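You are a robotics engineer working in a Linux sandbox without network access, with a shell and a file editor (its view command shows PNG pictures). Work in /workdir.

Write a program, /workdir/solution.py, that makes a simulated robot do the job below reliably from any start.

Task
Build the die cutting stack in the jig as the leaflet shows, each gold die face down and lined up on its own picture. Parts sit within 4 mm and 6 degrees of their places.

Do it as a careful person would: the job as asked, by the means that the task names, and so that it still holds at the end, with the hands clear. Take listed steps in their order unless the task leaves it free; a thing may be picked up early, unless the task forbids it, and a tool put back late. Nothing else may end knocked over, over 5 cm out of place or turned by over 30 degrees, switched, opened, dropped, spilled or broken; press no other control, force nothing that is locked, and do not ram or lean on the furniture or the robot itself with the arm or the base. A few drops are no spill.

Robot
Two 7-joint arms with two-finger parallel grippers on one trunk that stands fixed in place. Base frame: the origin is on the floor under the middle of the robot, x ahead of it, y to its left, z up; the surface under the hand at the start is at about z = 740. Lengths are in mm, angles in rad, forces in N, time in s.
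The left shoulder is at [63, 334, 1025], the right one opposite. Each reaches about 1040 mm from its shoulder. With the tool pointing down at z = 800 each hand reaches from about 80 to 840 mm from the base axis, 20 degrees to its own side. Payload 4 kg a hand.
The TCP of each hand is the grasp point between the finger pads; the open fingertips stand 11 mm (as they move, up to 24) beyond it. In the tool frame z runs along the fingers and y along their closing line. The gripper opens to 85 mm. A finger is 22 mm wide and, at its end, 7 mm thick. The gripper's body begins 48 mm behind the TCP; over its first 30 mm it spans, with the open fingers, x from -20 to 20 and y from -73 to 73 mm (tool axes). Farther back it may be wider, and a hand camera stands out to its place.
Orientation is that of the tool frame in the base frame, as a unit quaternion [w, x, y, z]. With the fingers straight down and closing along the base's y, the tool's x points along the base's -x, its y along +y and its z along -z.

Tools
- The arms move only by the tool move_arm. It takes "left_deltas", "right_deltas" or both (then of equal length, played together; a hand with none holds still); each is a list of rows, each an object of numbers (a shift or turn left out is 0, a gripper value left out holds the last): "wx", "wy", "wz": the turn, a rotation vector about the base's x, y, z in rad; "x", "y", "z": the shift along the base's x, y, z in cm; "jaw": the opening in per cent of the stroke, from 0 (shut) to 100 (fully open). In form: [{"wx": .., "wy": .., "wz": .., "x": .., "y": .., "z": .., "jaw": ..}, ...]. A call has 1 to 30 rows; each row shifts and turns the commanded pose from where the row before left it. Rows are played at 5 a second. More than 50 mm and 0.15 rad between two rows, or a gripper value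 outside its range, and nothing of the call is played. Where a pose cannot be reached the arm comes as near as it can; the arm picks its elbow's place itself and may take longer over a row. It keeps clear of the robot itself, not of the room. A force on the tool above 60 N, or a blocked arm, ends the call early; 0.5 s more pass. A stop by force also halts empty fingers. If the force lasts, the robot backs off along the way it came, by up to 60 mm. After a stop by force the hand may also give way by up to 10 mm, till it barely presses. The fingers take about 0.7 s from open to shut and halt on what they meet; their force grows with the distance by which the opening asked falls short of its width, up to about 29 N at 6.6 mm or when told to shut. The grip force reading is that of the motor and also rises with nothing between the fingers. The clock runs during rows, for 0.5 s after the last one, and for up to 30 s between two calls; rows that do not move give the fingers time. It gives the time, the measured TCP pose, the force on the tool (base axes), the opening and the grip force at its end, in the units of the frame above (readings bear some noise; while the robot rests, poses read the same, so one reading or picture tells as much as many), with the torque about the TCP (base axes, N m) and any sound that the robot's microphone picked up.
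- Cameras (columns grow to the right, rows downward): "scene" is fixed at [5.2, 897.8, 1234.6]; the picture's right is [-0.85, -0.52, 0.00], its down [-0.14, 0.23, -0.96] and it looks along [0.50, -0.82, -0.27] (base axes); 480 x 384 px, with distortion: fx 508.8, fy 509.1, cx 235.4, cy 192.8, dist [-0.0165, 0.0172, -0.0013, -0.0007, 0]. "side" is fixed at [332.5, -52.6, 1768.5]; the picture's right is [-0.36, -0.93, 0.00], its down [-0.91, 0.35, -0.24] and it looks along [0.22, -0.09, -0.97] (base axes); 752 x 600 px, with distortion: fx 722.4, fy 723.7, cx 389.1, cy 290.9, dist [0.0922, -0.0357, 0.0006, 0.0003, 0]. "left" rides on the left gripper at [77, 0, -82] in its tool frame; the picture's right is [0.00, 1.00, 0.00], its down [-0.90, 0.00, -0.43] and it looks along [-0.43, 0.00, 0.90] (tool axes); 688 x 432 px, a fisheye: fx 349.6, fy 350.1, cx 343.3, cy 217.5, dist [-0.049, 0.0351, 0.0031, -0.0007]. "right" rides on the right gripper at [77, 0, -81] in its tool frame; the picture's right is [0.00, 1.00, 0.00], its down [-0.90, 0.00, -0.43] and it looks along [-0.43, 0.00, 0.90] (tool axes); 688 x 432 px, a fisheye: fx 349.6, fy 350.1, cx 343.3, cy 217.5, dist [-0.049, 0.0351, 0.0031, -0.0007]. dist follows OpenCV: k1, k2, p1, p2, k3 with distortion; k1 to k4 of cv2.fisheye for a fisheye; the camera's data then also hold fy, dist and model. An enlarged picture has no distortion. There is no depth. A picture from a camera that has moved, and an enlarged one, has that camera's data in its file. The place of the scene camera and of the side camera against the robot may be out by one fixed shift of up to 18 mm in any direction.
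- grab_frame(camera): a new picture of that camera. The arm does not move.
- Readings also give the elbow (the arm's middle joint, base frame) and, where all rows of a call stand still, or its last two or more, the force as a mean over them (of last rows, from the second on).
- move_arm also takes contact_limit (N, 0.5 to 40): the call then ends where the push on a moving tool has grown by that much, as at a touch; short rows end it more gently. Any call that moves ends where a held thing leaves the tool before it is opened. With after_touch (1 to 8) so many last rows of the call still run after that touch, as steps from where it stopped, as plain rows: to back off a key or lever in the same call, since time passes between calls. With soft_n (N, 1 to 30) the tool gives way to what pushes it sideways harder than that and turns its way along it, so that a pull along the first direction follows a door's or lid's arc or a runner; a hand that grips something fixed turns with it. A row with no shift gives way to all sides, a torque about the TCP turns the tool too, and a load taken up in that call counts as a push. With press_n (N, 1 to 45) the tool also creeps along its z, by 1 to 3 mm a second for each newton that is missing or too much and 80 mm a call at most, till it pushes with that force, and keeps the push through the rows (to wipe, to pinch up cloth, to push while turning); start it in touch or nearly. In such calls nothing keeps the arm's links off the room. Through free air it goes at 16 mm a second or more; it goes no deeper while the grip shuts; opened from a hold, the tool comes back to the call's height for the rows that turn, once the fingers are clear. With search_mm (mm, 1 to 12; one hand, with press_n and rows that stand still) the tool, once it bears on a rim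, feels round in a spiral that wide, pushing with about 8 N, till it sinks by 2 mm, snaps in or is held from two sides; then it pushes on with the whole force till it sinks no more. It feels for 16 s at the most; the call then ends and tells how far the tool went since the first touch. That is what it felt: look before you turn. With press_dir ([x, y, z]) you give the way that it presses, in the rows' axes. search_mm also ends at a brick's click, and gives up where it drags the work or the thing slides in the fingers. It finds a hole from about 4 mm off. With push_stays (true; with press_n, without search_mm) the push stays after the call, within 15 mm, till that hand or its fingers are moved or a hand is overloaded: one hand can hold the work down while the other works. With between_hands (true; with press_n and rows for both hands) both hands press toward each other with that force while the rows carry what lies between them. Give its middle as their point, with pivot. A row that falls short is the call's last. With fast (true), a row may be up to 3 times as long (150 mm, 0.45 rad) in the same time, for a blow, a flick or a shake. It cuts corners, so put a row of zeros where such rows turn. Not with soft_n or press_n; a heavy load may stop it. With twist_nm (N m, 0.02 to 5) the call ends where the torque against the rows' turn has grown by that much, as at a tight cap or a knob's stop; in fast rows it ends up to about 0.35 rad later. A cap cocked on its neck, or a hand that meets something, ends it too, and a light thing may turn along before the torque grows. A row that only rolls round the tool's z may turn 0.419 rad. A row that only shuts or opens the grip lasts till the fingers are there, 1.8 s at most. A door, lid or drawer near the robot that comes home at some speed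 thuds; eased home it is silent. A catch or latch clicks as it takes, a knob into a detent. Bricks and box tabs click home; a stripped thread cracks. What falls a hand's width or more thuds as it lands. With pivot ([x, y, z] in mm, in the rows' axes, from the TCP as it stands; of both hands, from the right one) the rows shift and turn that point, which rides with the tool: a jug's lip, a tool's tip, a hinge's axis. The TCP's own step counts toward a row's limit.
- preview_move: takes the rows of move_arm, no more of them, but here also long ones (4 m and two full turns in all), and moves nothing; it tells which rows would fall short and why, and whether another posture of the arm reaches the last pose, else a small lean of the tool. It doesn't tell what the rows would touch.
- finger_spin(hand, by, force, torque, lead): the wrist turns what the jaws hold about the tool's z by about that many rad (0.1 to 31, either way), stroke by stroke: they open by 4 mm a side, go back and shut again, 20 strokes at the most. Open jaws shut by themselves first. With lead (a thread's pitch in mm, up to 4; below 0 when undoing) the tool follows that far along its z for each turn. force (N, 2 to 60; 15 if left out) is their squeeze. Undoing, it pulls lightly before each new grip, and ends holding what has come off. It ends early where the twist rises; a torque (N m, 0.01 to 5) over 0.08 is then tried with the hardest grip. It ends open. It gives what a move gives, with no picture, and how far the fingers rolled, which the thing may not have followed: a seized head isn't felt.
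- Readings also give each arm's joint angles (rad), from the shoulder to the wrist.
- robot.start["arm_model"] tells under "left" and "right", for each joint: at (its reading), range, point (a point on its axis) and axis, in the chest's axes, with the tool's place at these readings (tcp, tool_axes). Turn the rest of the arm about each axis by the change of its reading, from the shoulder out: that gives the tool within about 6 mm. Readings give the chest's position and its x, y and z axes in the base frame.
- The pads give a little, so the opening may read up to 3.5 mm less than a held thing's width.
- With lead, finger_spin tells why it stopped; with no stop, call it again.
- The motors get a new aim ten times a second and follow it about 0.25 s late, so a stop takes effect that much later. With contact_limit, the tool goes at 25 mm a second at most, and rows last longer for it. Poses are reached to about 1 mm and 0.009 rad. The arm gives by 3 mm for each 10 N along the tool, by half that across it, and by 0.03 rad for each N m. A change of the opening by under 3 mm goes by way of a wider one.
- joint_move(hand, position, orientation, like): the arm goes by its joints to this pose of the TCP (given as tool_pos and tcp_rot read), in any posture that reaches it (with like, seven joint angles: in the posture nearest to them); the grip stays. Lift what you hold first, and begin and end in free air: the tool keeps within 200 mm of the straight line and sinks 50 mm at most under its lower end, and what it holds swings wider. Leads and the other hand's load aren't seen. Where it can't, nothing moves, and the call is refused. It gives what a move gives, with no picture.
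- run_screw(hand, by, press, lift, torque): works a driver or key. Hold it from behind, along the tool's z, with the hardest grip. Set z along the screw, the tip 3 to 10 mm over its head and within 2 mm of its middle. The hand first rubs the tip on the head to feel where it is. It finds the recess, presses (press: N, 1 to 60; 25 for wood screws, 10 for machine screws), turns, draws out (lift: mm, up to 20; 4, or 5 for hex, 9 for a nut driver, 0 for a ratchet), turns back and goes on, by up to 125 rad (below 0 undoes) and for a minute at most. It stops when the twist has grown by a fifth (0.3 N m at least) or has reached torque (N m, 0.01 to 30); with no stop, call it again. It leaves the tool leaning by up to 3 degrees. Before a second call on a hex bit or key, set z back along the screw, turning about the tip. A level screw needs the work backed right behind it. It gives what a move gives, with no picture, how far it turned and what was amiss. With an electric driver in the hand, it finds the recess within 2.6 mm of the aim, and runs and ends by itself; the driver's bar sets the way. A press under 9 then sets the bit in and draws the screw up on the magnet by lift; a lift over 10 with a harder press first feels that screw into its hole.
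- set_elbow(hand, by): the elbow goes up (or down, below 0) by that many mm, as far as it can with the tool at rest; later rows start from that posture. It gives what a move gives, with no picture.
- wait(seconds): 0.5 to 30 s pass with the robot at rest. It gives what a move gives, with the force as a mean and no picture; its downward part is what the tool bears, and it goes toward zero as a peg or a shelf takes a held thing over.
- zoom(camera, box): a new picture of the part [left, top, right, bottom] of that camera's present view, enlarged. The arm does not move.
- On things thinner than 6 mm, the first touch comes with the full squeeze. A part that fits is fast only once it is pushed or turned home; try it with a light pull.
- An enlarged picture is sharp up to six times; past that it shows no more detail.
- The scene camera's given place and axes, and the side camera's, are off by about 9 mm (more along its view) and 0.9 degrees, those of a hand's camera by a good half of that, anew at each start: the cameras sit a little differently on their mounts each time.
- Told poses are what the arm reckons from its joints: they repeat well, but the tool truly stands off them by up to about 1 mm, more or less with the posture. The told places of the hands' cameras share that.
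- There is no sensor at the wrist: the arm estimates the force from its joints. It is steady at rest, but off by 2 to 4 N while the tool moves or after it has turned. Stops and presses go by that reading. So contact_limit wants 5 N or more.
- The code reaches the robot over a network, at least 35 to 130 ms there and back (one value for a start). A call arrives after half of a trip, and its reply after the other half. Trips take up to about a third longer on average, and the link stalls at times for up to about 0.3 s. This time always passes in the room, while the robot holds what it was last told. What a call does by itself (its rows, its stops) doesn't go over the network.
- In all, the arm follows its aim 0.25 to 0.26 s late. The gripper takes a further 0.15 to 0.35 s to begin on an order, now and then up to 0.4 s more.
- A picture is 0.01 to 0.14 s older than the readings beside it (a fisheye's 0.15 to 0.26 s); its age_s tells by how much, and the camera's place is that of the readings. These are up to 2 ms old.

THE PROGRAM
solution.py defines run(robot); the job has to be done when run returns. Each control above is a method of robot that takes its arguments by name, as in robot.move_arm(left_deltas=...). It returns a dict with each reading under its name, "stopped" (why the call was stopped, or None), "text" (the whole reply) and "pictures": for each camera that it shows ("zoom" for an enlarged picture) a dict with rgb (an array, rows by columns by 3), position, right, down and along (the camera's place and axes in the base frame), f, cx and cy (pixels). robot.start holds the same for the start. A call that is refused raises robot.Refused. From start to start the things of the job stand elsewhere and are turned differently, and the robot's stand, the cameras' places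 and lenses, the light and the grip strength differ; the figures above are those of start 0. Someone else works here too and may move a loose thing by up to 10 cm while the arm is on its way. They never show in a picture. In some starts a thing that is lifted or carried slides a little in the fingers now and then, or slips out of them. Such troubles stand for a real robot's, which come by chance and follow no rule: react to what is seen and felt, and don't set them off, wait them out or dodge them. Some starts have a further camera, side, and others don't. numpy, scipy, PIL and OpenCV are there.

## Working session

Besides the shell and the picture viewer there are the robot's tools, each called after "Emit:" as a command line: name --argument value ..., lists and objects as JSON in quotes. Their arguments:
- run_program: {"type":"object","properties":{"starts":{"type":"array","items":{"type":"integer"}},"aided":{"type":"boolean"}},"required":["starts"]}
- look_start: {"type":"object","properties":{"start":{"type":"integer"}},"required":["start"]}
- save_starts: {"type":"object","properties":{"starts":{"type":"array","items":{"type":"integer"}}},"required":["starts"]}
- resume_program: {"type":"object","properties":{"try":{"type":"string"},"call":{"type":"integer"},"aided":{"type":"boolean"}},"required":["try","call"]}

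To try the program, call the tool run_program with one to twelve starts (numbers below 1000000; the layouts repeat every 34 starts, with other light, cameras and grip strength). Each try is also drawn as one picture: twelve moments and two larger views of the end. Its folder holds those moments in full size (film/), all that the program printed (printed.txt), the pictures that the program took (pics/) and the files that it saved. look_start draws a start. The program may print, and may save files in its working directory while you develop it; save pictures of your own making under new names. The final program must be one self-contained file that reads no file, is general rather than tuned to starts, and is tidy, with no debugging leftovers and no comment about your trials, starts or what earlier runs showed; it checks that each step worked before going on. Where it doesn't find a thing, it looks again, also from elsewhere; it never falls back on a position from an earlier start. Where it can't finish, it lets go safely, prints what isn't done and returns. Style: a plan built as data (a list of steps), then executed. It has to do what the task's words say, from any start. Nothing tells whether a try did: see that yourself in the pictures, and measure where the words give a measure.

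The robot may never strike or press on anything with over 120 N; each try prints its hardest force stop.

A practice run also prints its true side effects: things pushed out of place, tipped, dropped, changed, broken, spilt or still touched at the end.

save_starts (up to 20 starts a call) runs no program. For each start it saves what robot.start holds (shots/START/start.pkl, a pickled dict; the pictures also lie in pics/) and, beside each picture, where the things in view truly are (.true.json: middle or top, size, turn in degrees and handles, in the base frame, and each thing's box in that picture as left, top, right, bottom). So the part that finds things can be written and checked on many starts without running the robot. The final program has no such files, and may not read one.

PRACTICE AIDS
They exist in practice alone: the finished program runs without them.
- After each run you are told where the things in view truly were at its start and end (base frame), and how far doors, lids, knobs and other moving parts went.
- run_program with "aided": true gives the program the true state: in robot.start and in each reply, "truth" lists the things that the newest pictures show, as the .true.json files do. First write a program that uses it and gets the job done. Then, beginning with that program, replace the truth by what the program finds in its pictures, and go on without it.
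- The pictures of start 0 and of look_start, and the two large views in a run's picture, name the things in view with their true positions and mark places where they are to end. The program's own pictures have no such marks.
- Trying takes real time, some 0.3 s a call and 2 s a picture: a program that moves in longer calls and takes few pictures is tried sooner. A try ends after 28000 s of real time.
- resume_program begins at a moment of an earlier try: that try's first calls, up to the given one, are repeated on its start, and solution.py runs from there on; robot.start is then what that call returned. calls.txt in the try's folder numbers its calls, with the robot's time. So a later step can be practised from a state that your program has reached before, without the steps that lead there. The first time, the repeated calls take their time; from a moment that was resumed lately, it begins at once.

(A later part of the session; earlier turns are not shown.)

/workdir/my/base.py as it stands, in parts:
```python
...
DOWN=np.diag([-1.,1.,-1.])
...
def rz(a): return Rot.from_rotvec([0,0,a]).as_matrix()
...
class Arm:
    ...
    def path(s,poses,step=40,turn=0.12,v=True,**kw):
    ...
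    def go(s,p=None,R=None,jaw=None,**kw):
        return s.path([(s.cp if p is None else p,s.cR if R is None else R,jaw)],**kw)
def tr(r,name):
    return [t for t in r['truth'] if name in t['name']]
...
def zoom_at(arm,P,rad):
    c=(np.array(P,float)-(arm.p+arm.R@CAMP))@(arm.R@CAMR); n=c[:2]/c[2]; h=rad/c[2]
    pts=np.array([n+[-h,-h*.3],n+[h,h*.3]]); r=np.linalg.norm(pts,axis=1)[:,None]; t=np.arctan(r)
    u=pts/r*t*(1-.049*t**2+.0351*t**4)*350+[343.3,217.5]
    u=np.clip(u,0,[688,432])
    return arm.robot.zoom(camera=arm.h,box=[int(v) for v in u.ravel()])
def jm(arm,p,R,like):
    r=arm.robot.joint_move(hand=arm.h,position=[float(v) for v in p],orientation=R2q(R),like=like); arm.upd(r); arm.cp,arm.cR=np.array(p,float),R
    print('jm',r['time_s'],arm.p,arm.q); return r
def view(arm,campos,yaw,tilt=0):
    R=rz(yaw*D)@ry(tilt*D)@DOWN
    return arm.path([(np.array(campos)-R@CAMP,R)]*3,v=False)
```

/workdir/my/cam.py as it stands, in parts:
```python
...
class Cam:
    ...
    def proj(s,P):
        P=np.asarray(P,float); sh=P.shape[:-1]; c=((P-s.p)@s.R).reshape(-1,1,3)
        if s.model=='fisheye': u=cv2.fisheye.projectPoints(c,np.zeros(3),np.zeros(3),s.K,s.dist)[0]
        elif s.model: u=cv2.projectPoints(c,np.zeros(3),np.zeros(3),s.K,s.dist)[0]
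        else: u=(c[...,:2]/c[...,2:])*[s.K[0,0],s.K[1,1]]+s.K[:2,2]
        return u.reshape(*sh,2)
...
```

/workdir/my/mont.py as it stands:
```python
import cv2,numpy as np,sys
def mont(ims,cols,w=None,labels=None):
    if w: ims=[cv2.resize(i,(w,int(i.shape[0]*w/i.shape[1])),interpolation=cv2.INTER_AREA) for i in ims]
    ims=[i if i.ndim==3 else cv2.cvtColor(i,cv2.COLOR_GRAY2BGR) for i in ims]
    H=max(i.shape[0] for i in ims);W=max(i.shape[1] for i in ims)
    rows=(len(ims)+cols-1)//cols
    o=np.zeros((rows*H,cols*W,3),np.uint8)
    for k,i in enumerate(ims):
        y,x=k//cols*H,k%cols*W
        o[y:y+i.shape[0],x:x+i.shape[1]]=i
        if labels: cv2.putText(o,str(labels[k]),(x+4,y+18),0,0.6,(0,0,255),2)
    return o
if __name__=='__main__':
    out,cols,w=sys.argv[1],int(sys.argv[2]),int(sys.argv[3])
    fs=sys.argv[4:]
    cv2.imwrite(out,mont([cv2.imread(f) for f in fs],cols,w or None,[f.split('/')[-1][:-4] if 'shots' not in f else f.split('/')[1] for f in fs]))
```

Emit:
run_program --starts '[2]' --aided true

```text
start 2: the program ran to its end; ended at 42 s after 45 calls; force stops 0; side effects: none; picture: runs/006_start2/film.png
truly, at the start (base frame, mm): green cutting plate middle [685.0, 86.0, 827.0], turned -83.0 degrees; garden topper sheet middle [691.0, 36.0, 826.0], turned -83.0 degrees; wild rose die middle [568.0, -473.0, 776.0], turned -61.0 degrees; butterfly die middle [714.0, -317.0, 776.0], turned -136.0 degrees; tulip die middle [563.0, -402.0, 776.0], turned -61.0 degrees; heart die middle [643.0, -466.0, 776.0], turned -113.0 degrees; teacup die middle [558.0, -330.0, 776.0], turned -51.0 degrees; bow die middle [640.0, -395.0, 776.0], turned -101.0 degrees; bluebird die middle [725.0, -462.0, 776.0],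 turned -66.0 degrees; oak leaf die middle [634.0, -324.0, 776.0], turned -81.0 degrees; gift tag die middle [721.0, -390.0, 776.0], turned -96.0 degrees; milky shim middle [678.0, 135.0, 827.0], turned -83.0 degrees; green cutting plate middle [672.0, 185.0, 827.0], turned -83.0 degrees; plate rack middle [682.0, 108.0, 759.0], turned -83.0 degrees; die board middle [642.0, -395.0, 758.0], turned -86.0 degrees
truly, at the end (base frame, mm): green cutting plate middle [685.0, 86.0, 827.0], turned -83.0 degrees; garden topper sheet middle [691.0, 36.0, 826.0], turned -83.0 degrees; wild rose die middle [568.0, -473.0, 776.0], turned -61.0 degrees; butterfly die middle [714.0, -317.0, 776.0], turned -136.0 degrees; tulip die middle [563.0, -402.0, 776.0], turned -61.0 degrees; heart die middle [643.0, -466.0, 776.0], turned -113.0 degrees; teacup die middle [558.0, -330.0, 776.0], turned -51.0 degrees; bow die middle [640.0, -395.0, 776.0], turned -101.0 degrees; bluebird die middle [725.0, -462.0, 776.0], turned -66.0 degrees; oak leaf die middle [634.0, -324.0, 776.0], turned -81.0 degrees; gift tag die middle [721.0, -390.0, 776.0], turned -96.0 degrees; milky shim middle [678.0, 135.0, 827.0], turned -83.0 degrees; green cutting plate middle [672.0, 185.0, 827.0], turned -83.0 degrees; die stack leaflet middle [890.0, -183.0, 873.0], turned -89.0 degrees; plate rack middle [682.0, 108.0, 759.0], turned -83.0 degrees; die board middle [642.0, -395.0, 758.0], turned -86.0 degrees
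 0.15] [ 0.24 -0.08 -0.  ] gap 85.3 F [-3.  -0.2  1.2] q [ 0.07  0.32  0.01  1.45 -0.01  1.36  1.51] 
right t 13.8 p [ 501.3 -299.3 1050.8] err [ 0.3 -0.3 -0.2] [ 0.24 -0.08 -0.  ] gap 85.3 F [-3.2 -1.4  1.9] q [ 0.07  0.32  0.01  1.45 -0.01  1.37  1.51] 
right t 14.6 p [ 501.3 -299.3 1050.7] err [ 0.05 -0.55 -0.55] [ 0.24 -0.08 -0.  ] gap 85.3 F [-3.6 -1.6  2.1] q [ 0.07  0.32  0.01  1.45 -0.01  1.37  1.51] 
right t 15.3 p [ 501.3 -299.3 1050.7] err [-0.2 -0.8 -0.8] [ 0.24 -0.08 -0.  ] gap 85.3 F [-3.5 -1.3  2. ] q [ 0.07  0.32  0.01  1.45 -0.01  1.37  1.51] 
right t 16.1 p [ 501.3 -299.3 1050.7] err [-0.45 -1.05 -1.05] [ 0.24 -0.08 -0.  ] gap 85.3 F [-3.5 -1.8  2.1] q [ 0.07  0.32  0.01  1.45 -0.01  1.37  1.51] 
right t 16.8 p [ 502.1 -298.6 1051.7] err [ 0.1 -0.6 -0.3] [ 0.24 -0.08 -0.  ] gap 85.3 F [-3.1 -1.7  1.5] q [ 0.07  0.33  0.01  1.45 -0.01  1.37  1.51] 
right t 17.5 p [ 502.  -298.6 1051.7] err [ 0.25 -0.35 -0.05] [ 0.24 -0.08 -0.  ] gap 85.3 F [-2.7 -1.5  1.4] q [ 0.07  0.33  0.01  1.45 -0.01  1.37  1.51] 
right t 18.3 p [ 501.3 -299.2 1050.7] err [-0.2 -0.7 -0.8] [ 0.24 -0.08 -0.  ] gap 85.3 F [-2.1 -0.8  2.4] q [ 0.07  0.32  0.01  1.45 -0.01  1.37  1.51] 
right t 19.0 p [ 501.3 -299.1 1050.8] err [ 0.05 -0.35 -0.45] [ 0.24 -0.08 -0.  ] gap 85.3 F [-2.1 -0.9  2.4] q [ 0.07  0.32  0.01  1.45 -0.01  1.37  1.51] 
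right t 19.8 p [ 501.3 -299.1 1050.7] err [ 0.3 -0.1 -0.3] [ 0.24 -0.08 -0.  ] gap 85.3 F [-1.8 -1.2  2.4] q [ 0.07  0.32  0.01  1.45 -0.01  1.37  1.51] 
right t 20.5 p [ 500.7 -299.6 1050.8] err [-0.05 -0.35  0.05] [ 0.24 -0.08 -0.  ] gap 85.3 F [-1.5 -0.8  2.8] q [ 0.07  0.32  0.01  1.45 -0.01  1.36  1.51] 
right t 21.2 p [ 500.9 -299.3 1050.6] err [0.4 0.2 0.1] [ 0.24 -0.08 -0.  ] gap 85.3 F [-1.7 -0.7  2.8] q [ 0.07  0.32  0.01  1.45 -0.01  1.36  1.51] 
right t 22.0 p [ 500.  -299.9 1050.5] err [-0.25 -0.15  0.25] [ 0.24 -0.08 -0.  ] gap 85.3 F [-1.5 -0.1  3.1] q [ 0.07  0.32  0.01  1.46 -0.01  1.36  1.51] 
right t 22.7 p [ 500.1 -299.8 1050.6] err [0.1 0.2 0.6] [ 0.24 -0.08 -0.  ] gap 85.3 F [-1.3 -0.1  3.1] q [ 0.07  0.32  0.01  1.46 -0.01  1.36  1.51] 
[-0.4  -0.35 -0.15] [-0.39  0.85 -0.05  0.97 -0.32  1.46  1.99]
[ 0.22 -0.1   0.  ] [-0.28  0.68 -0.17  1.24  0.11  1.23  2.73]
[-0.1   0.58  0.1 ] [ 0.08  0.64  0.2   1.32 -0.13  1.2   1.18]
[-0.33 -0.13  0.4 ] [ 0.1   0.94 -0.23  0.79  0.19  1.43  2.7 ]
[-1.5  -0.53  1.22] [-0.27  0.99 -0.35  1.22 -0.56  1.09  1.92]
[-0.6  -0.69  1.13] [-0.29  1.16 -0.43  1.07 -0.63  1.15  1.99]
```

View /workdir/my/a.png

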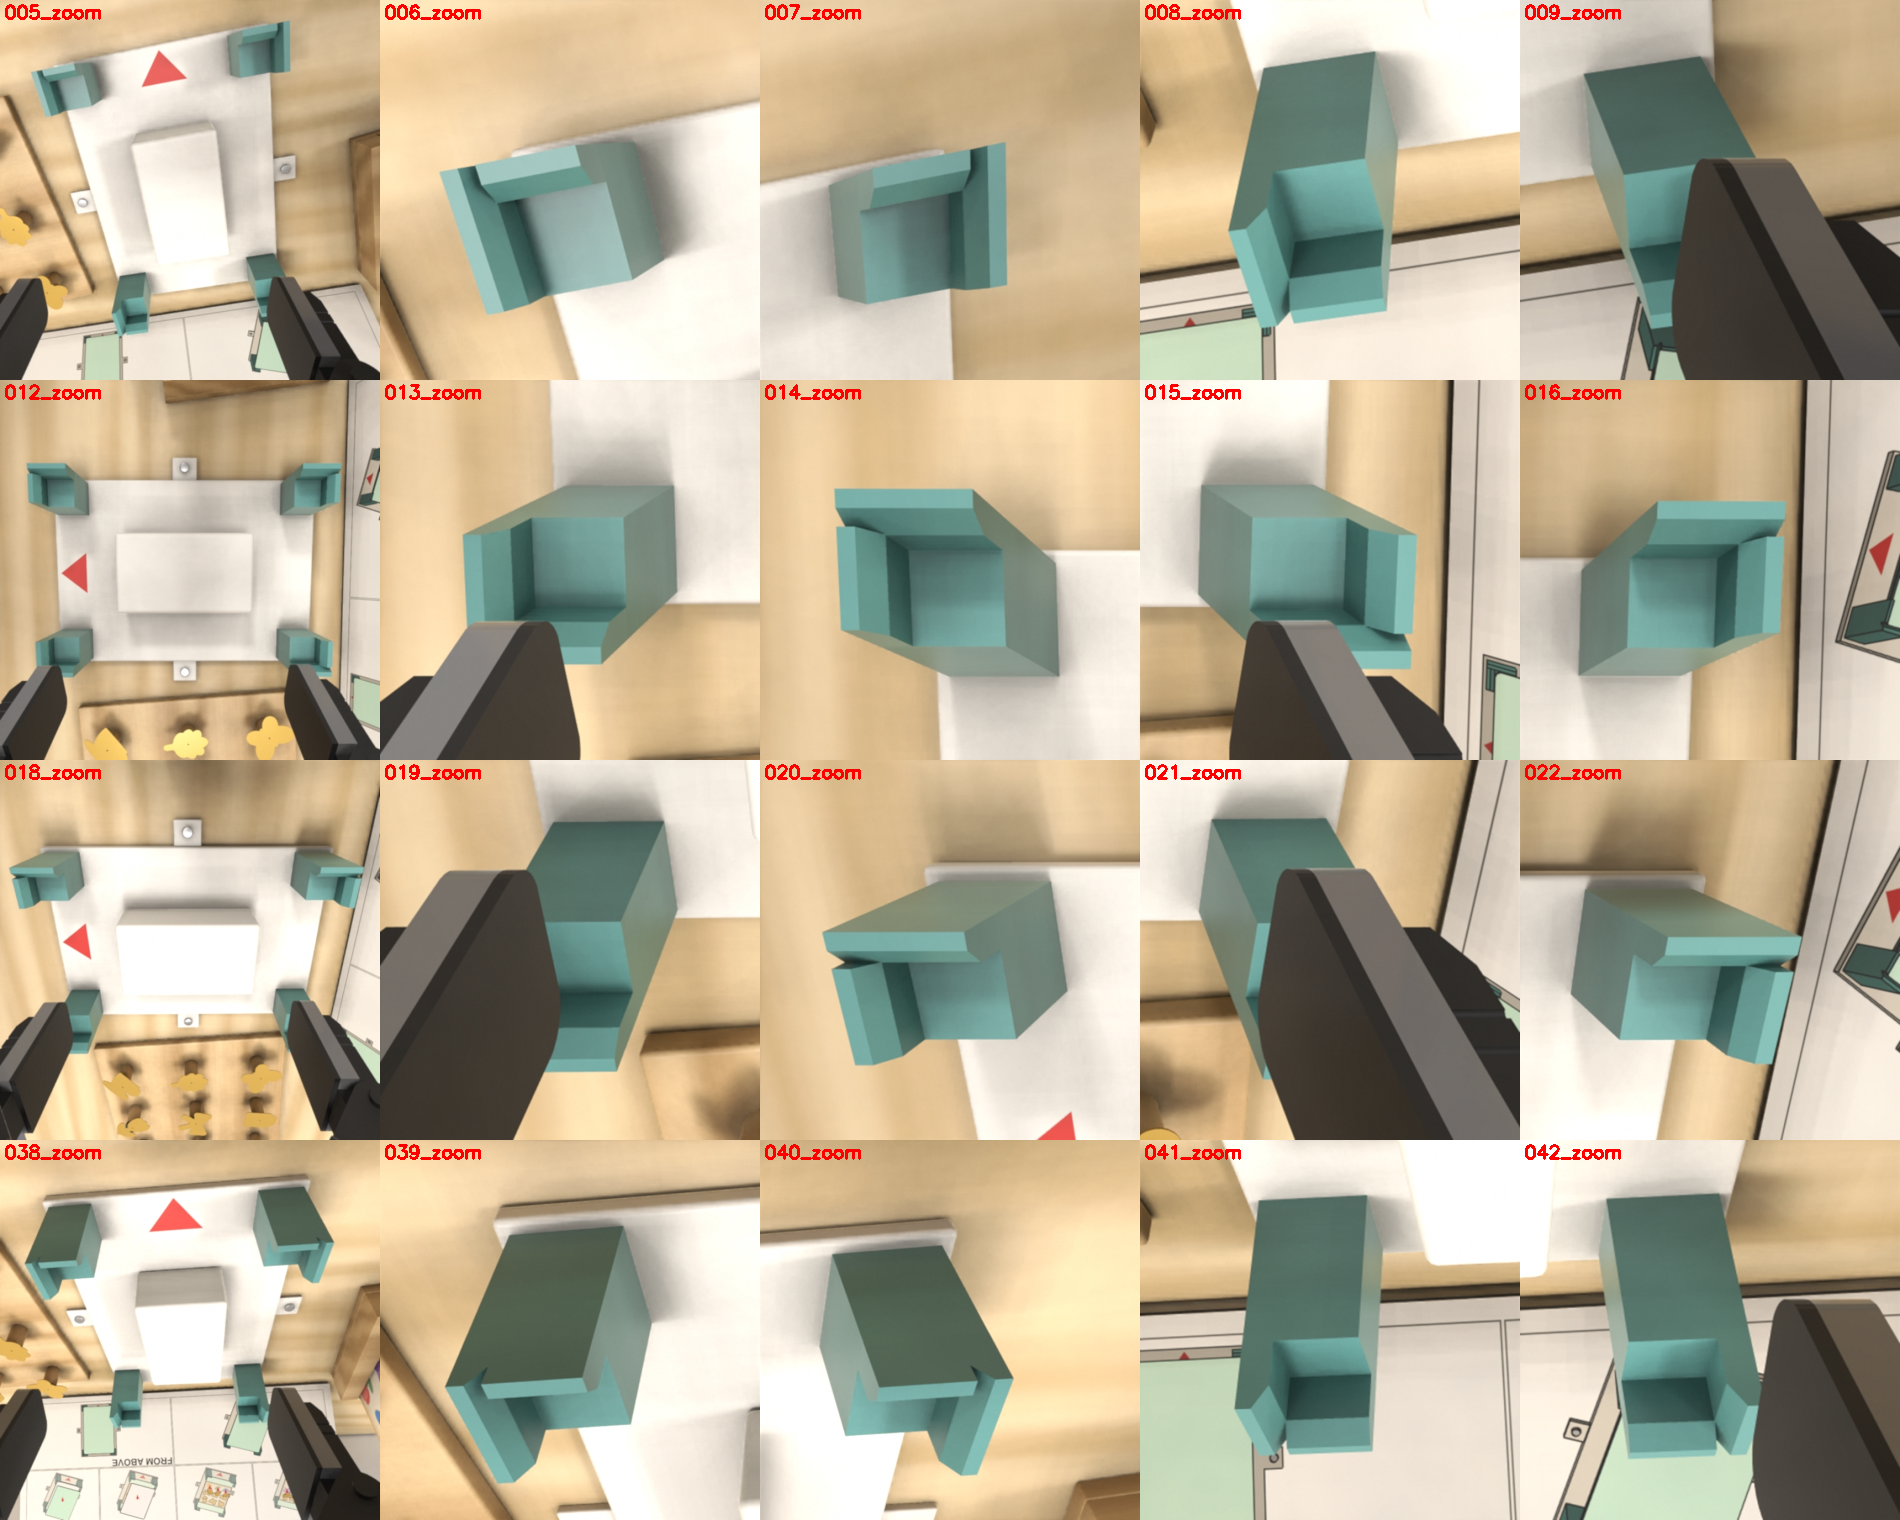

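```bash
cd /workdir; cat > my/fitjig.py <<'E'
import sys; sys.path.insert(0,'my')
from cam import *; from base import *
from scipy.optimize import least_squares
obs={14:"-xi,yi,zl 1005 646;-xi,yi,zb 1059 676;-xi,yw,zl 1002 549;-xw,yi,zl 913 645;-xw,yw,zl 909 549;-xi,yo,zt 972 490;-xo,yo,zt 835 489;-xi,yt,zt 973 508;-xo,yi,zt 841 630;-xt,yi,zt 859 630;-xw,yi,zc 889 634;-xw,yw,zc 886 534",
13:"-xi,-yi,zl 623 517;-xi,-yi,zb 674 486;-xw,-yi,zl 533 517;-xo,-yi,zt 464 535;-xi,-yo,zt 601 663",
15:"xi,-yi,zl 1253 517;xi,-yi,zb 1201 485;xw,-yi,zl 1346 517;xo,-yi,zt 1416 535;xo,-yo,zt 1411 668",
16:"xi,yi,zl 1629 647;xi,yi,zb 1579 675;xo,yo,zt 1785 502;xi,yo,zt 1658 502;xo,yi,zt 1780 633",
20:"-xi,yi,zl 1016 1038;-xi,yi,zb 1067 990;-xi,yo,zb 1050 881;-xo,yo,zt 823 932;-xi,yo,zt 964 933;-xo,yi,zt 856 1065;-xw,yi,zl 924 1038;-xw,yi,zc 902 1057;-bx,by,zb 926 866",
22:"xi,yi,zl 1620 1039;xi,yi,zb 1571 994;xi,yo,zb 1587 889;xo,yo,zt 1802 938;xo,yi,zt 1770 1064;bx,by,zb 1704 875",
8:"xi,-yi,zb 1375 52;xi,-yo,zb 1264 68;xi,-yi,zl 1366 158;xo,-yi,zt 1387 310;xw,-yi,zl 1382 230",
39:"-xo,-yi,zb 622 1227;-xo,-yo,zb 512 1234;-xo,-yo,zt 446 1387;-xi,-yi,zl 631 1423;-xi,-yi,zb 651 1324",
41:"xi,-yi,zb 1367 1196;xi,-yi,zl 1358 1336;xo,-yi,zt 1372 1450",42:"xi,yi,zb 1607 1199;xi,yi,zl 1623 1342;xo,yi,zt 1629 1459",
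5:"-t0,0,zb 160 50;-t1,-t2,zb 142 87;-t1,t2,zb 187 78",12:"-t0,0,zb 62 573;-t1,t2,zb 87 553;-t1,-t2,zb 87 593;-cx,cy,zm 117 533;cx,cy,zm 251 533;cx,-cy,zm 251 612;-cx,-cy,zm 118 612",
18:"-t0,0,zb 63 942;-t1,t2,zb 87 924;-t1,-t2,zb 91 959;-cx,cy,zm 117 925;cx,-cy,zm 252 994",38:"-t0,0,zb 174 1198;-t1,-t2,zb 149 1232;-t1,t2,zb 203 1228"}
P=dict(xi=93,yi=56,xw=115,yw=78,xt=118,yt=81,xo=122,yo=85,zb=745,zl=785,zc=795,zt=803,bx=125,by=88,t0=120,t1=95,t2=20,cx=60,cy=35,zm=785)
cams={k:Cam(f'runs/005_start2/pics/{k:03d}_zoom') for k in obs}
def cor(c,x):
    import copy; c=copy.copy(c); c.p=c.p+c.R@x[:3]; c.R=c.R@Rot.from_rotvec(x[3:6]*D).as_matrix(); return c
def res(x):
    p=dict(zip(P,x[9:])); o=[]
    for k,s in obs.items():
        c=cor(cams[k],x)
        for e in s.split(';'):
            a,u,v=e.split(); X=rz(x[8]*D)@np.array(eval(a,p))+[x[6],x[7],0]
            o+=list(c.proj(X)-((np.array([int(u)%380,int(v)%380]))*688/380-.5))
    return np.array(o)
r=least_squares(res,np.r_[np.zeros(6),630,-160,0,list(P.values())],loss='soft_l1')
print(r.x[:9],{k:round(float(v),2) for k,v in zip(P,r.x[9:])},np.std(r.fun),abs(r.fun).max())
np.save('my/cal2.npy',r.x[:9])
E
python3 my/fitjig.py; cd runs/006_start2/pics; python3 /workdir/my/mont.py /workdir/my/a.png 6 320 *zoom.png
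```

```text
[   2.07   -1.36  -17.93   -0.23    0.52   -0.19  631.21 -160.23    0.49] {'xi': 96.46, 'yi': 58.15, 'xw': 118.95, 'yw': 80.88, 'xt': 123.27, 'yt': 84.89, 'xo': 127.29, 'yo': 88.97, 'zb': 748.7, 'zl': 791.81, 'zc': 804.93, 'zt': 810.46, 'bx': 129.92, 'by': 93.02, 't0': 126.76, 't1': 100.77, 't2': 20.33, 'cx': 60.32, 'cy': 35.67, 'zm': 790.02} 1.8487650327975311 11.935547728124902
```

View /workdir/my/a.png

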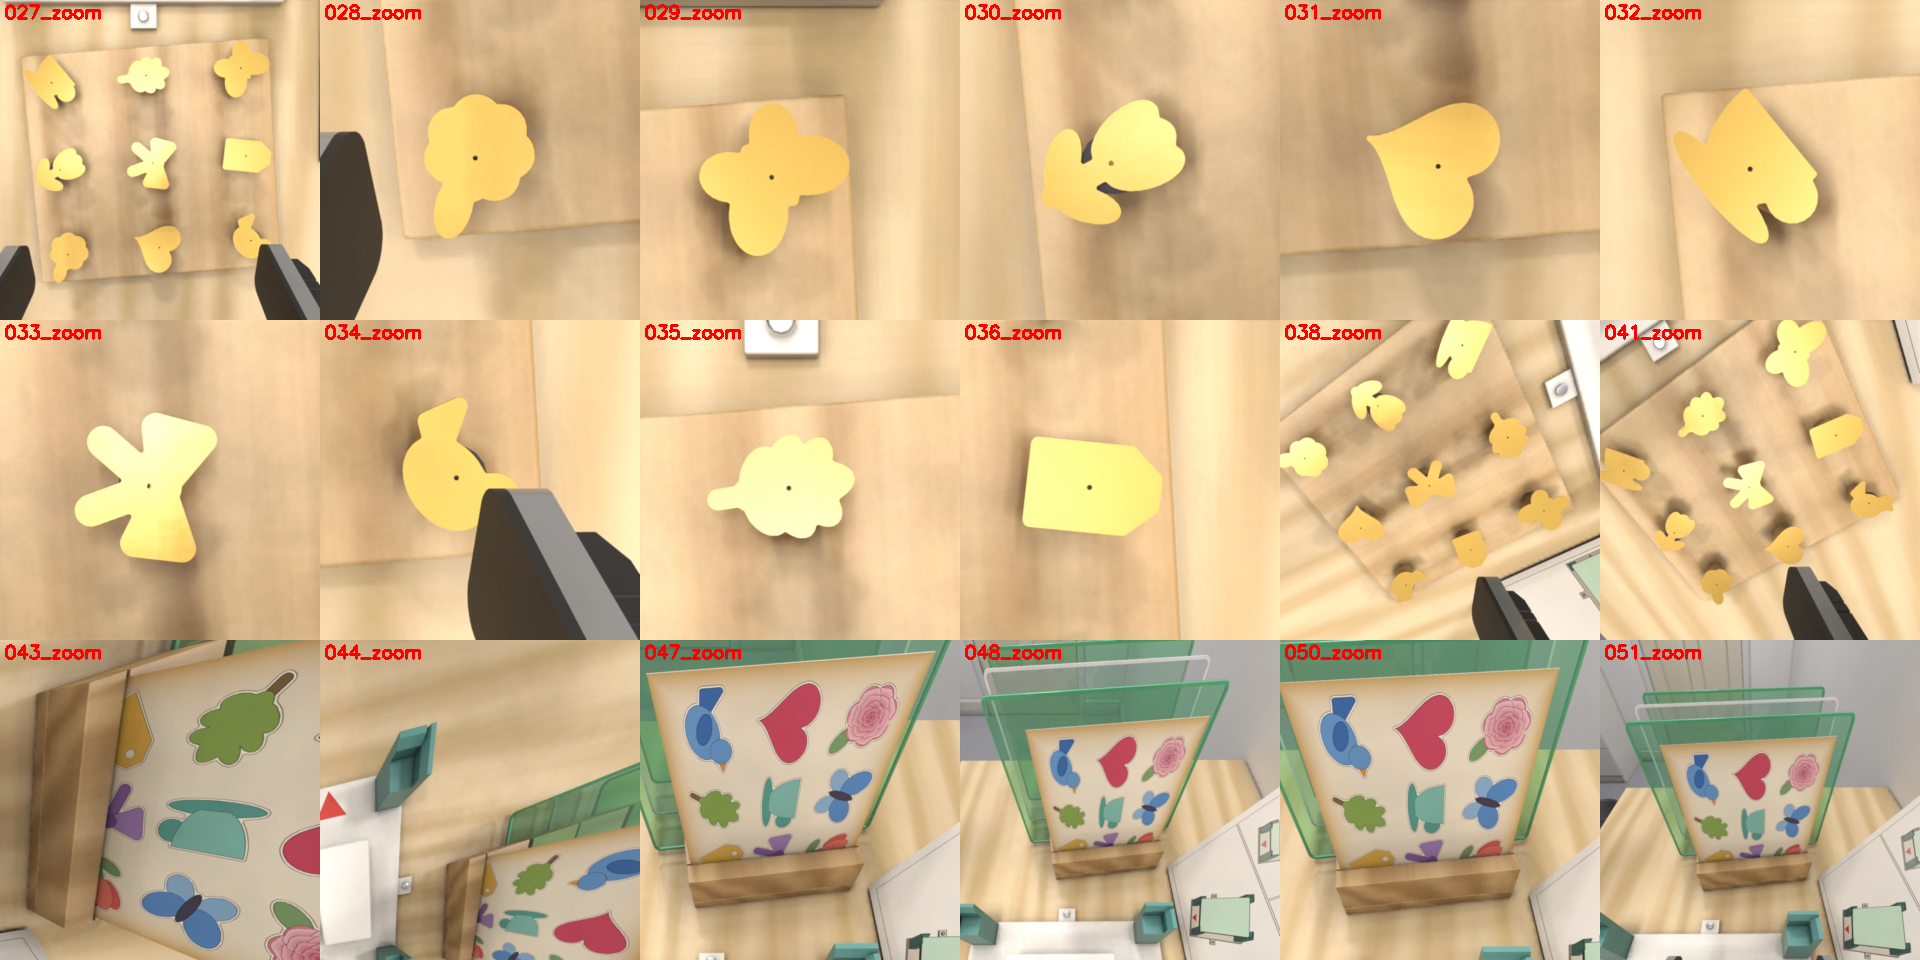

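```bash
cd /workdir; cat my/base.py > solution.py; cat >> solution.py <<'E'
def run(robot):
    L=Arm(robot,'left'); A=Arm(robot,'right'); log=[]
    jm(L,[400,400,1100],rz(90*D)@DOWN,[0,.3,0,1.5,0,1.3,1.57])
    jm(A,[500,-300,1050],rz(-90*D)@DOWN,[0,.3,0,1.5,0,1.3,1.57])
    def shot(tag,P,rad):
        r=zoom_at(A,P,rad); log.append((tag,A.p.copy(),A.R.copy(),A.q.copy(),r['pictures']['zoom']))
    B=np.array([642,-395,777.])
    for cp,yaw,tilt in [([640,-395,1040],-90,12),([640,-395,1180],-90,12),([640,-380,960],-90,12),([520,-395,1040],-90,12),([720,-395,1040],-90,12),([640,-260,1040],-90,12),([540,-395,1020],-30,0),([470,-395,1150],-30,0),([690,-340,1020],-150,0),([700,-420,1060],-200,0),([640,-180,980],-90,-25)]:
        view(A,cp,yaw,tilt)
        shot('board',B,140)
    J=np.array([630,-160,770.])
    for cp,yaw,tilt in [([630,-140,1180],-90,12),([630,-140,1000],-90,12),([500,-140,1080],-90,12),([700,-140,1080],-90,12),([630,0,1080],-90,12),([470,-160,1150],-20,0),([540,-160,1000],-20,0)]:
        view(A,cp,yaw,tilt)
        shot('jig',J,170)
    for t in tr(robot.start,' die'):
        view(A,np.array(t['centre'])+[0,0,230],-90,12); shot(t['name'],t['centre'],32)
    view(A,[630,-100,960],-90,0)
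    for g in [85,70,55,40,30,20,10,0]:
        A.go(jaw=g,v=False); A.go(v=False); print(g,A.gap); shot(('fing',A.gap),A.p+A.R@[0,0,10],65 if g>45 else 40)
    pickle.dump(log,open('log.pkl','wb'))
E
```

```text
(no output)
```

Emit:
run_program --starts '[2]' --aided true

```text
start 2: the program ran to its end; ended at 90 s after 81 calls; force stops 0; side effects: none; picture: runs/007_start2/film.png
truly, at the start (base frame, mm): green cutting plate middle [685.0, 86.0, 827.0], turned -83.0 degrees; garden topper sheet middle [691.0, 36.0, 826.0], turned -83.0 degrees; wild rose die middle [568.0, -473.0, 776.0], turned -61.0 degrees; butterfly die middle [714.0, -317.0, 776.0], turned -136.0 degrees; tulip die middle [563.0, -402.0, 776.0], turned -61.0 degrees; heart die middle [643.0, -466.0, 776.0], turned -113.0 degrees; teacup die middle [558.0, -330.0, 776.0], turned -51.0 degrees; bow die middle [640.0, -395.0, 776.0], turned -101.0 degrees; bluebird die middle [725.0, -462.0, 776.0], turned -66.0 degrees; oak leaf die middle [634.0, -324.0, 776.0], turned -81.0 degrees; gift tag die middle [721.0, -390.0, 776.0], turned -96.0 degrees; milky shim middle [678.0, 135.0, 827.0], turned -83.0 degrees; green cutting plate middle [672.0, 185.0, 827.0], turned -83.0 degrees; plate rack middle [682.0, 108.0, 759.0], turned -83.0 degrees; die board middle [642.0, -395.0, 758.0], turned -86.0 degrees
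truly, at the end (base frame, mm): green cutting plate middle [685.0, 86.0, 827.0], turned -83.0 degrees; garden topper sheet middle [691.0, 36.0, 826.0], turned -83.0 degrees; wild rose die middle [568.0, -473.0, 776.0], turned -61.0 degrees; butterfly die middle [714.0, -317.0, 776.0], turned -136.0 degrees; tulip die middle [563.0, -402.0, 776.0], turned -61.0 degrees; heart die middle [643.0, -466.0, 776.0], turned -113.0 degrees; teacup die middle [558.0, -330.0, 776.0], turned -51.0 degrees; bow die middle [640.0, -395.0, 776.0], turned -101.0 degrees; bluebird die middle [725.0, -462.0, 776.0], turned -66.0 degrees; oak leaf die middle [634.0, -324.0, 776.0], turned -81.0 degrees; gift tag die middle [721.0, -390.0, 776.0], turned -96.0 degrees; milky shim middle [678.0, 135.0, 827.0], turned -83.0 degrees; green cutting plate middle [672.0, 185.0, 827.0], turned -83.0 degrees; die board middle [642.0, -395.0, 758.0], turned -86.0 degrees; die stack leaflet middle [890.0, -183.0, 873.0], turned -89.0 degrees; plate rack middle [682.0, 108.0, 759.0], turned -83.0 degrees
jm 2.8 [ 399.5  400.3 1100.1] [-0.08  0.08  0.14  1.61 -0.01  1.46  1.79]
jm 8.6 [ 500.6 -299.8 1049.8] [ 0.07  0.32  0.01  1.46 -0.01  1.36  1.51]
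85 85.3
70 70.5
55 55.1
40 40.0
30 29.9
20 20.0
10 9.9
0 0.0
```

```bash
cd /workdir; cat > my/fithole.py <<'E'
import sys,copy; sys.path.insert(0,'my')
from cam import *; from base import *
from scipy.optimize import least_squares
log=pickle.load(open('runs/007_start2/log.pkl','rb'))
T=np.array([[568,-473],[714,-317],[563,-402],[643,-466],[558,-330],[640,-395],[725,-462],[634,-324],[721,-390]],float)
T=np.c_[T,np.full(9,776.6)]
obs=[]
for tag,p,R,q,d in log:
    if tag!='board': continue
    c=Cam(d); g=c.rgb[...,0].astype(np.float32)
    b=cv2.GaussianBlur(cv2.morphologyEx(g,cv2.MORPH_BLACKHAT,cv2.getStructuringElement(cv2.MORPH_ELLIPSE,(7,7))),(0,0),1)
    gs=cv2.GaussianBlur(g,(0,0),1.3); a=cv2.Sobel(gs,-1,2,0);e=cv2.Sobel(gs,-1,0,2);f=cv2.Sobel(gs,-1,1,1); b=(a+e)/2-np.sqrt((a-e)**2/4+f*f)
    o=[]
    for i,u in enumerate(c.proj(T)):
        x,y=u.round().astype(int); r=int(8*c.K[0,0]/np.linalg.norm(T[i]-c.p))
        if min(x,y)<r+2 or max(x,y)>685-r: continue
        w=b[y-r:y+r,x-r:x+r]; yy,xx=np.unravel_index(w.argmax(),w.shape); y+=yy-r; x+=xx-r
        if g[y-5:y+6,x-5:x+6].mean()<150: continue
        s=lambda a,b,c:(a-c)/(2*(a-2*b+c))
        o.append((i,x+s(*b[y,x-1:x+2]),y+s(*b[y-1:y+2,x])))
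    obs.append((c,np.array(o)))
def cor(c,x):
    c=copy.copy(c); c.p=c.p+c.R@x[:3]; c.R=c.R@Rot.from_rotvec(x[3:6]*D).as_matrix(); c.K=c.K.copy(); c.K[:2,:2]*=1+x[6]/100; return c
for wf in (1000,0.001):
  def res(x,sp=False):
    P=x[7:].reshape(9,3); o=[cor(c,x).proj(P[o[:,0].astype(int)])-o[:,1:] for c,o in obs]
    return o if sp else np.r_[np.concatenate(o).ravel(),x[6]*wf]
  r=least_squares(res,np.r_[np.zeros(7),T.ravel()],loss='cauchy')
  print(r.x[:7],np.median(abs(r.fun))); print((r.x[7:].reshape(9,3)-T).T)
  print(np.array([np.r_[np.median(e,0),np.median(abs(e-np.median(e,0))),len(e)] for e in res(r.x,1)]).T)
np.save('my/cal2b.npy',r.x[:7])
E
python3 my/fithole.py; cd runs/007_start2/pics; python3 /workdir/my/mont.py /workdir/my/a.png 4 400 $(ls *zoom.png | tail -8)
```

```text
[ 3.75 -1.53 -5.44 -0.06  0.26  0.4  -0.  ] 0.5044919751811676
[[ 0.05 -1.17 -0.38  2.69 -0.52  0.39  7.45  1.13 -0.79]
 [ 0.6  -0.62  1.19 -0.6   0.98  0.06  2.68  0.73  0.75]
 [-0.67  0.62 -0.84 -0.74 -0.7  -0.9  -2.76 -0.77 -4.12]]
[[-0.39  0.14  0.28 -0.7  -0.62  0.05 -0.08  0.09 -0.26 -0.87  0.74]
 [ 0.33 -0.04  0.33 -0.22 -0.35 -0.48 -0.22  0.73  0.2  -0.12 -0.16]
 [ 0.17  0.16  0.14  0.7   0.22  0.14  0.08  0.16  0.25  1.54  0.32]
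 [ 9.    9.    9.    9.    9.    9.    9.    9.    9.    9.    9.  ]]
[ 3.73 -1.45 -5.46 -0.05  0.27  0.38 -0.  ] 0.5117325565664714
[[  0.07  -1.21  -0.39   2.71  -0.53   0.38   9.2    1.11   2.88]
 [  0.57  -0.6    1.15  -0.6    0.95   0.05  -2.36   0.72   0.58]
 [ -0.64   0.69  -0.81  -0.7   -0.66  -0.84 -12.65  -0.73  -8.44]]
[[ -0.32   0.14   0.27 -11.73  -0.62  -0.01  -0.09   0.05  -0.06  -0.82   0.73]
 [  0.5   -0.02   0.27  -0.16  -0.2   -0.52  -0.22   0.81   0.19  -0.12  -0.14]
 [  0.15   0.17   0.16   9.31   0.25   0.14   0.07   0.16   0.21   1.53   0.26]
 [  9.     9.     9.     9.     9.     9.     9.     9.     9.     9.     9.  ]]
```

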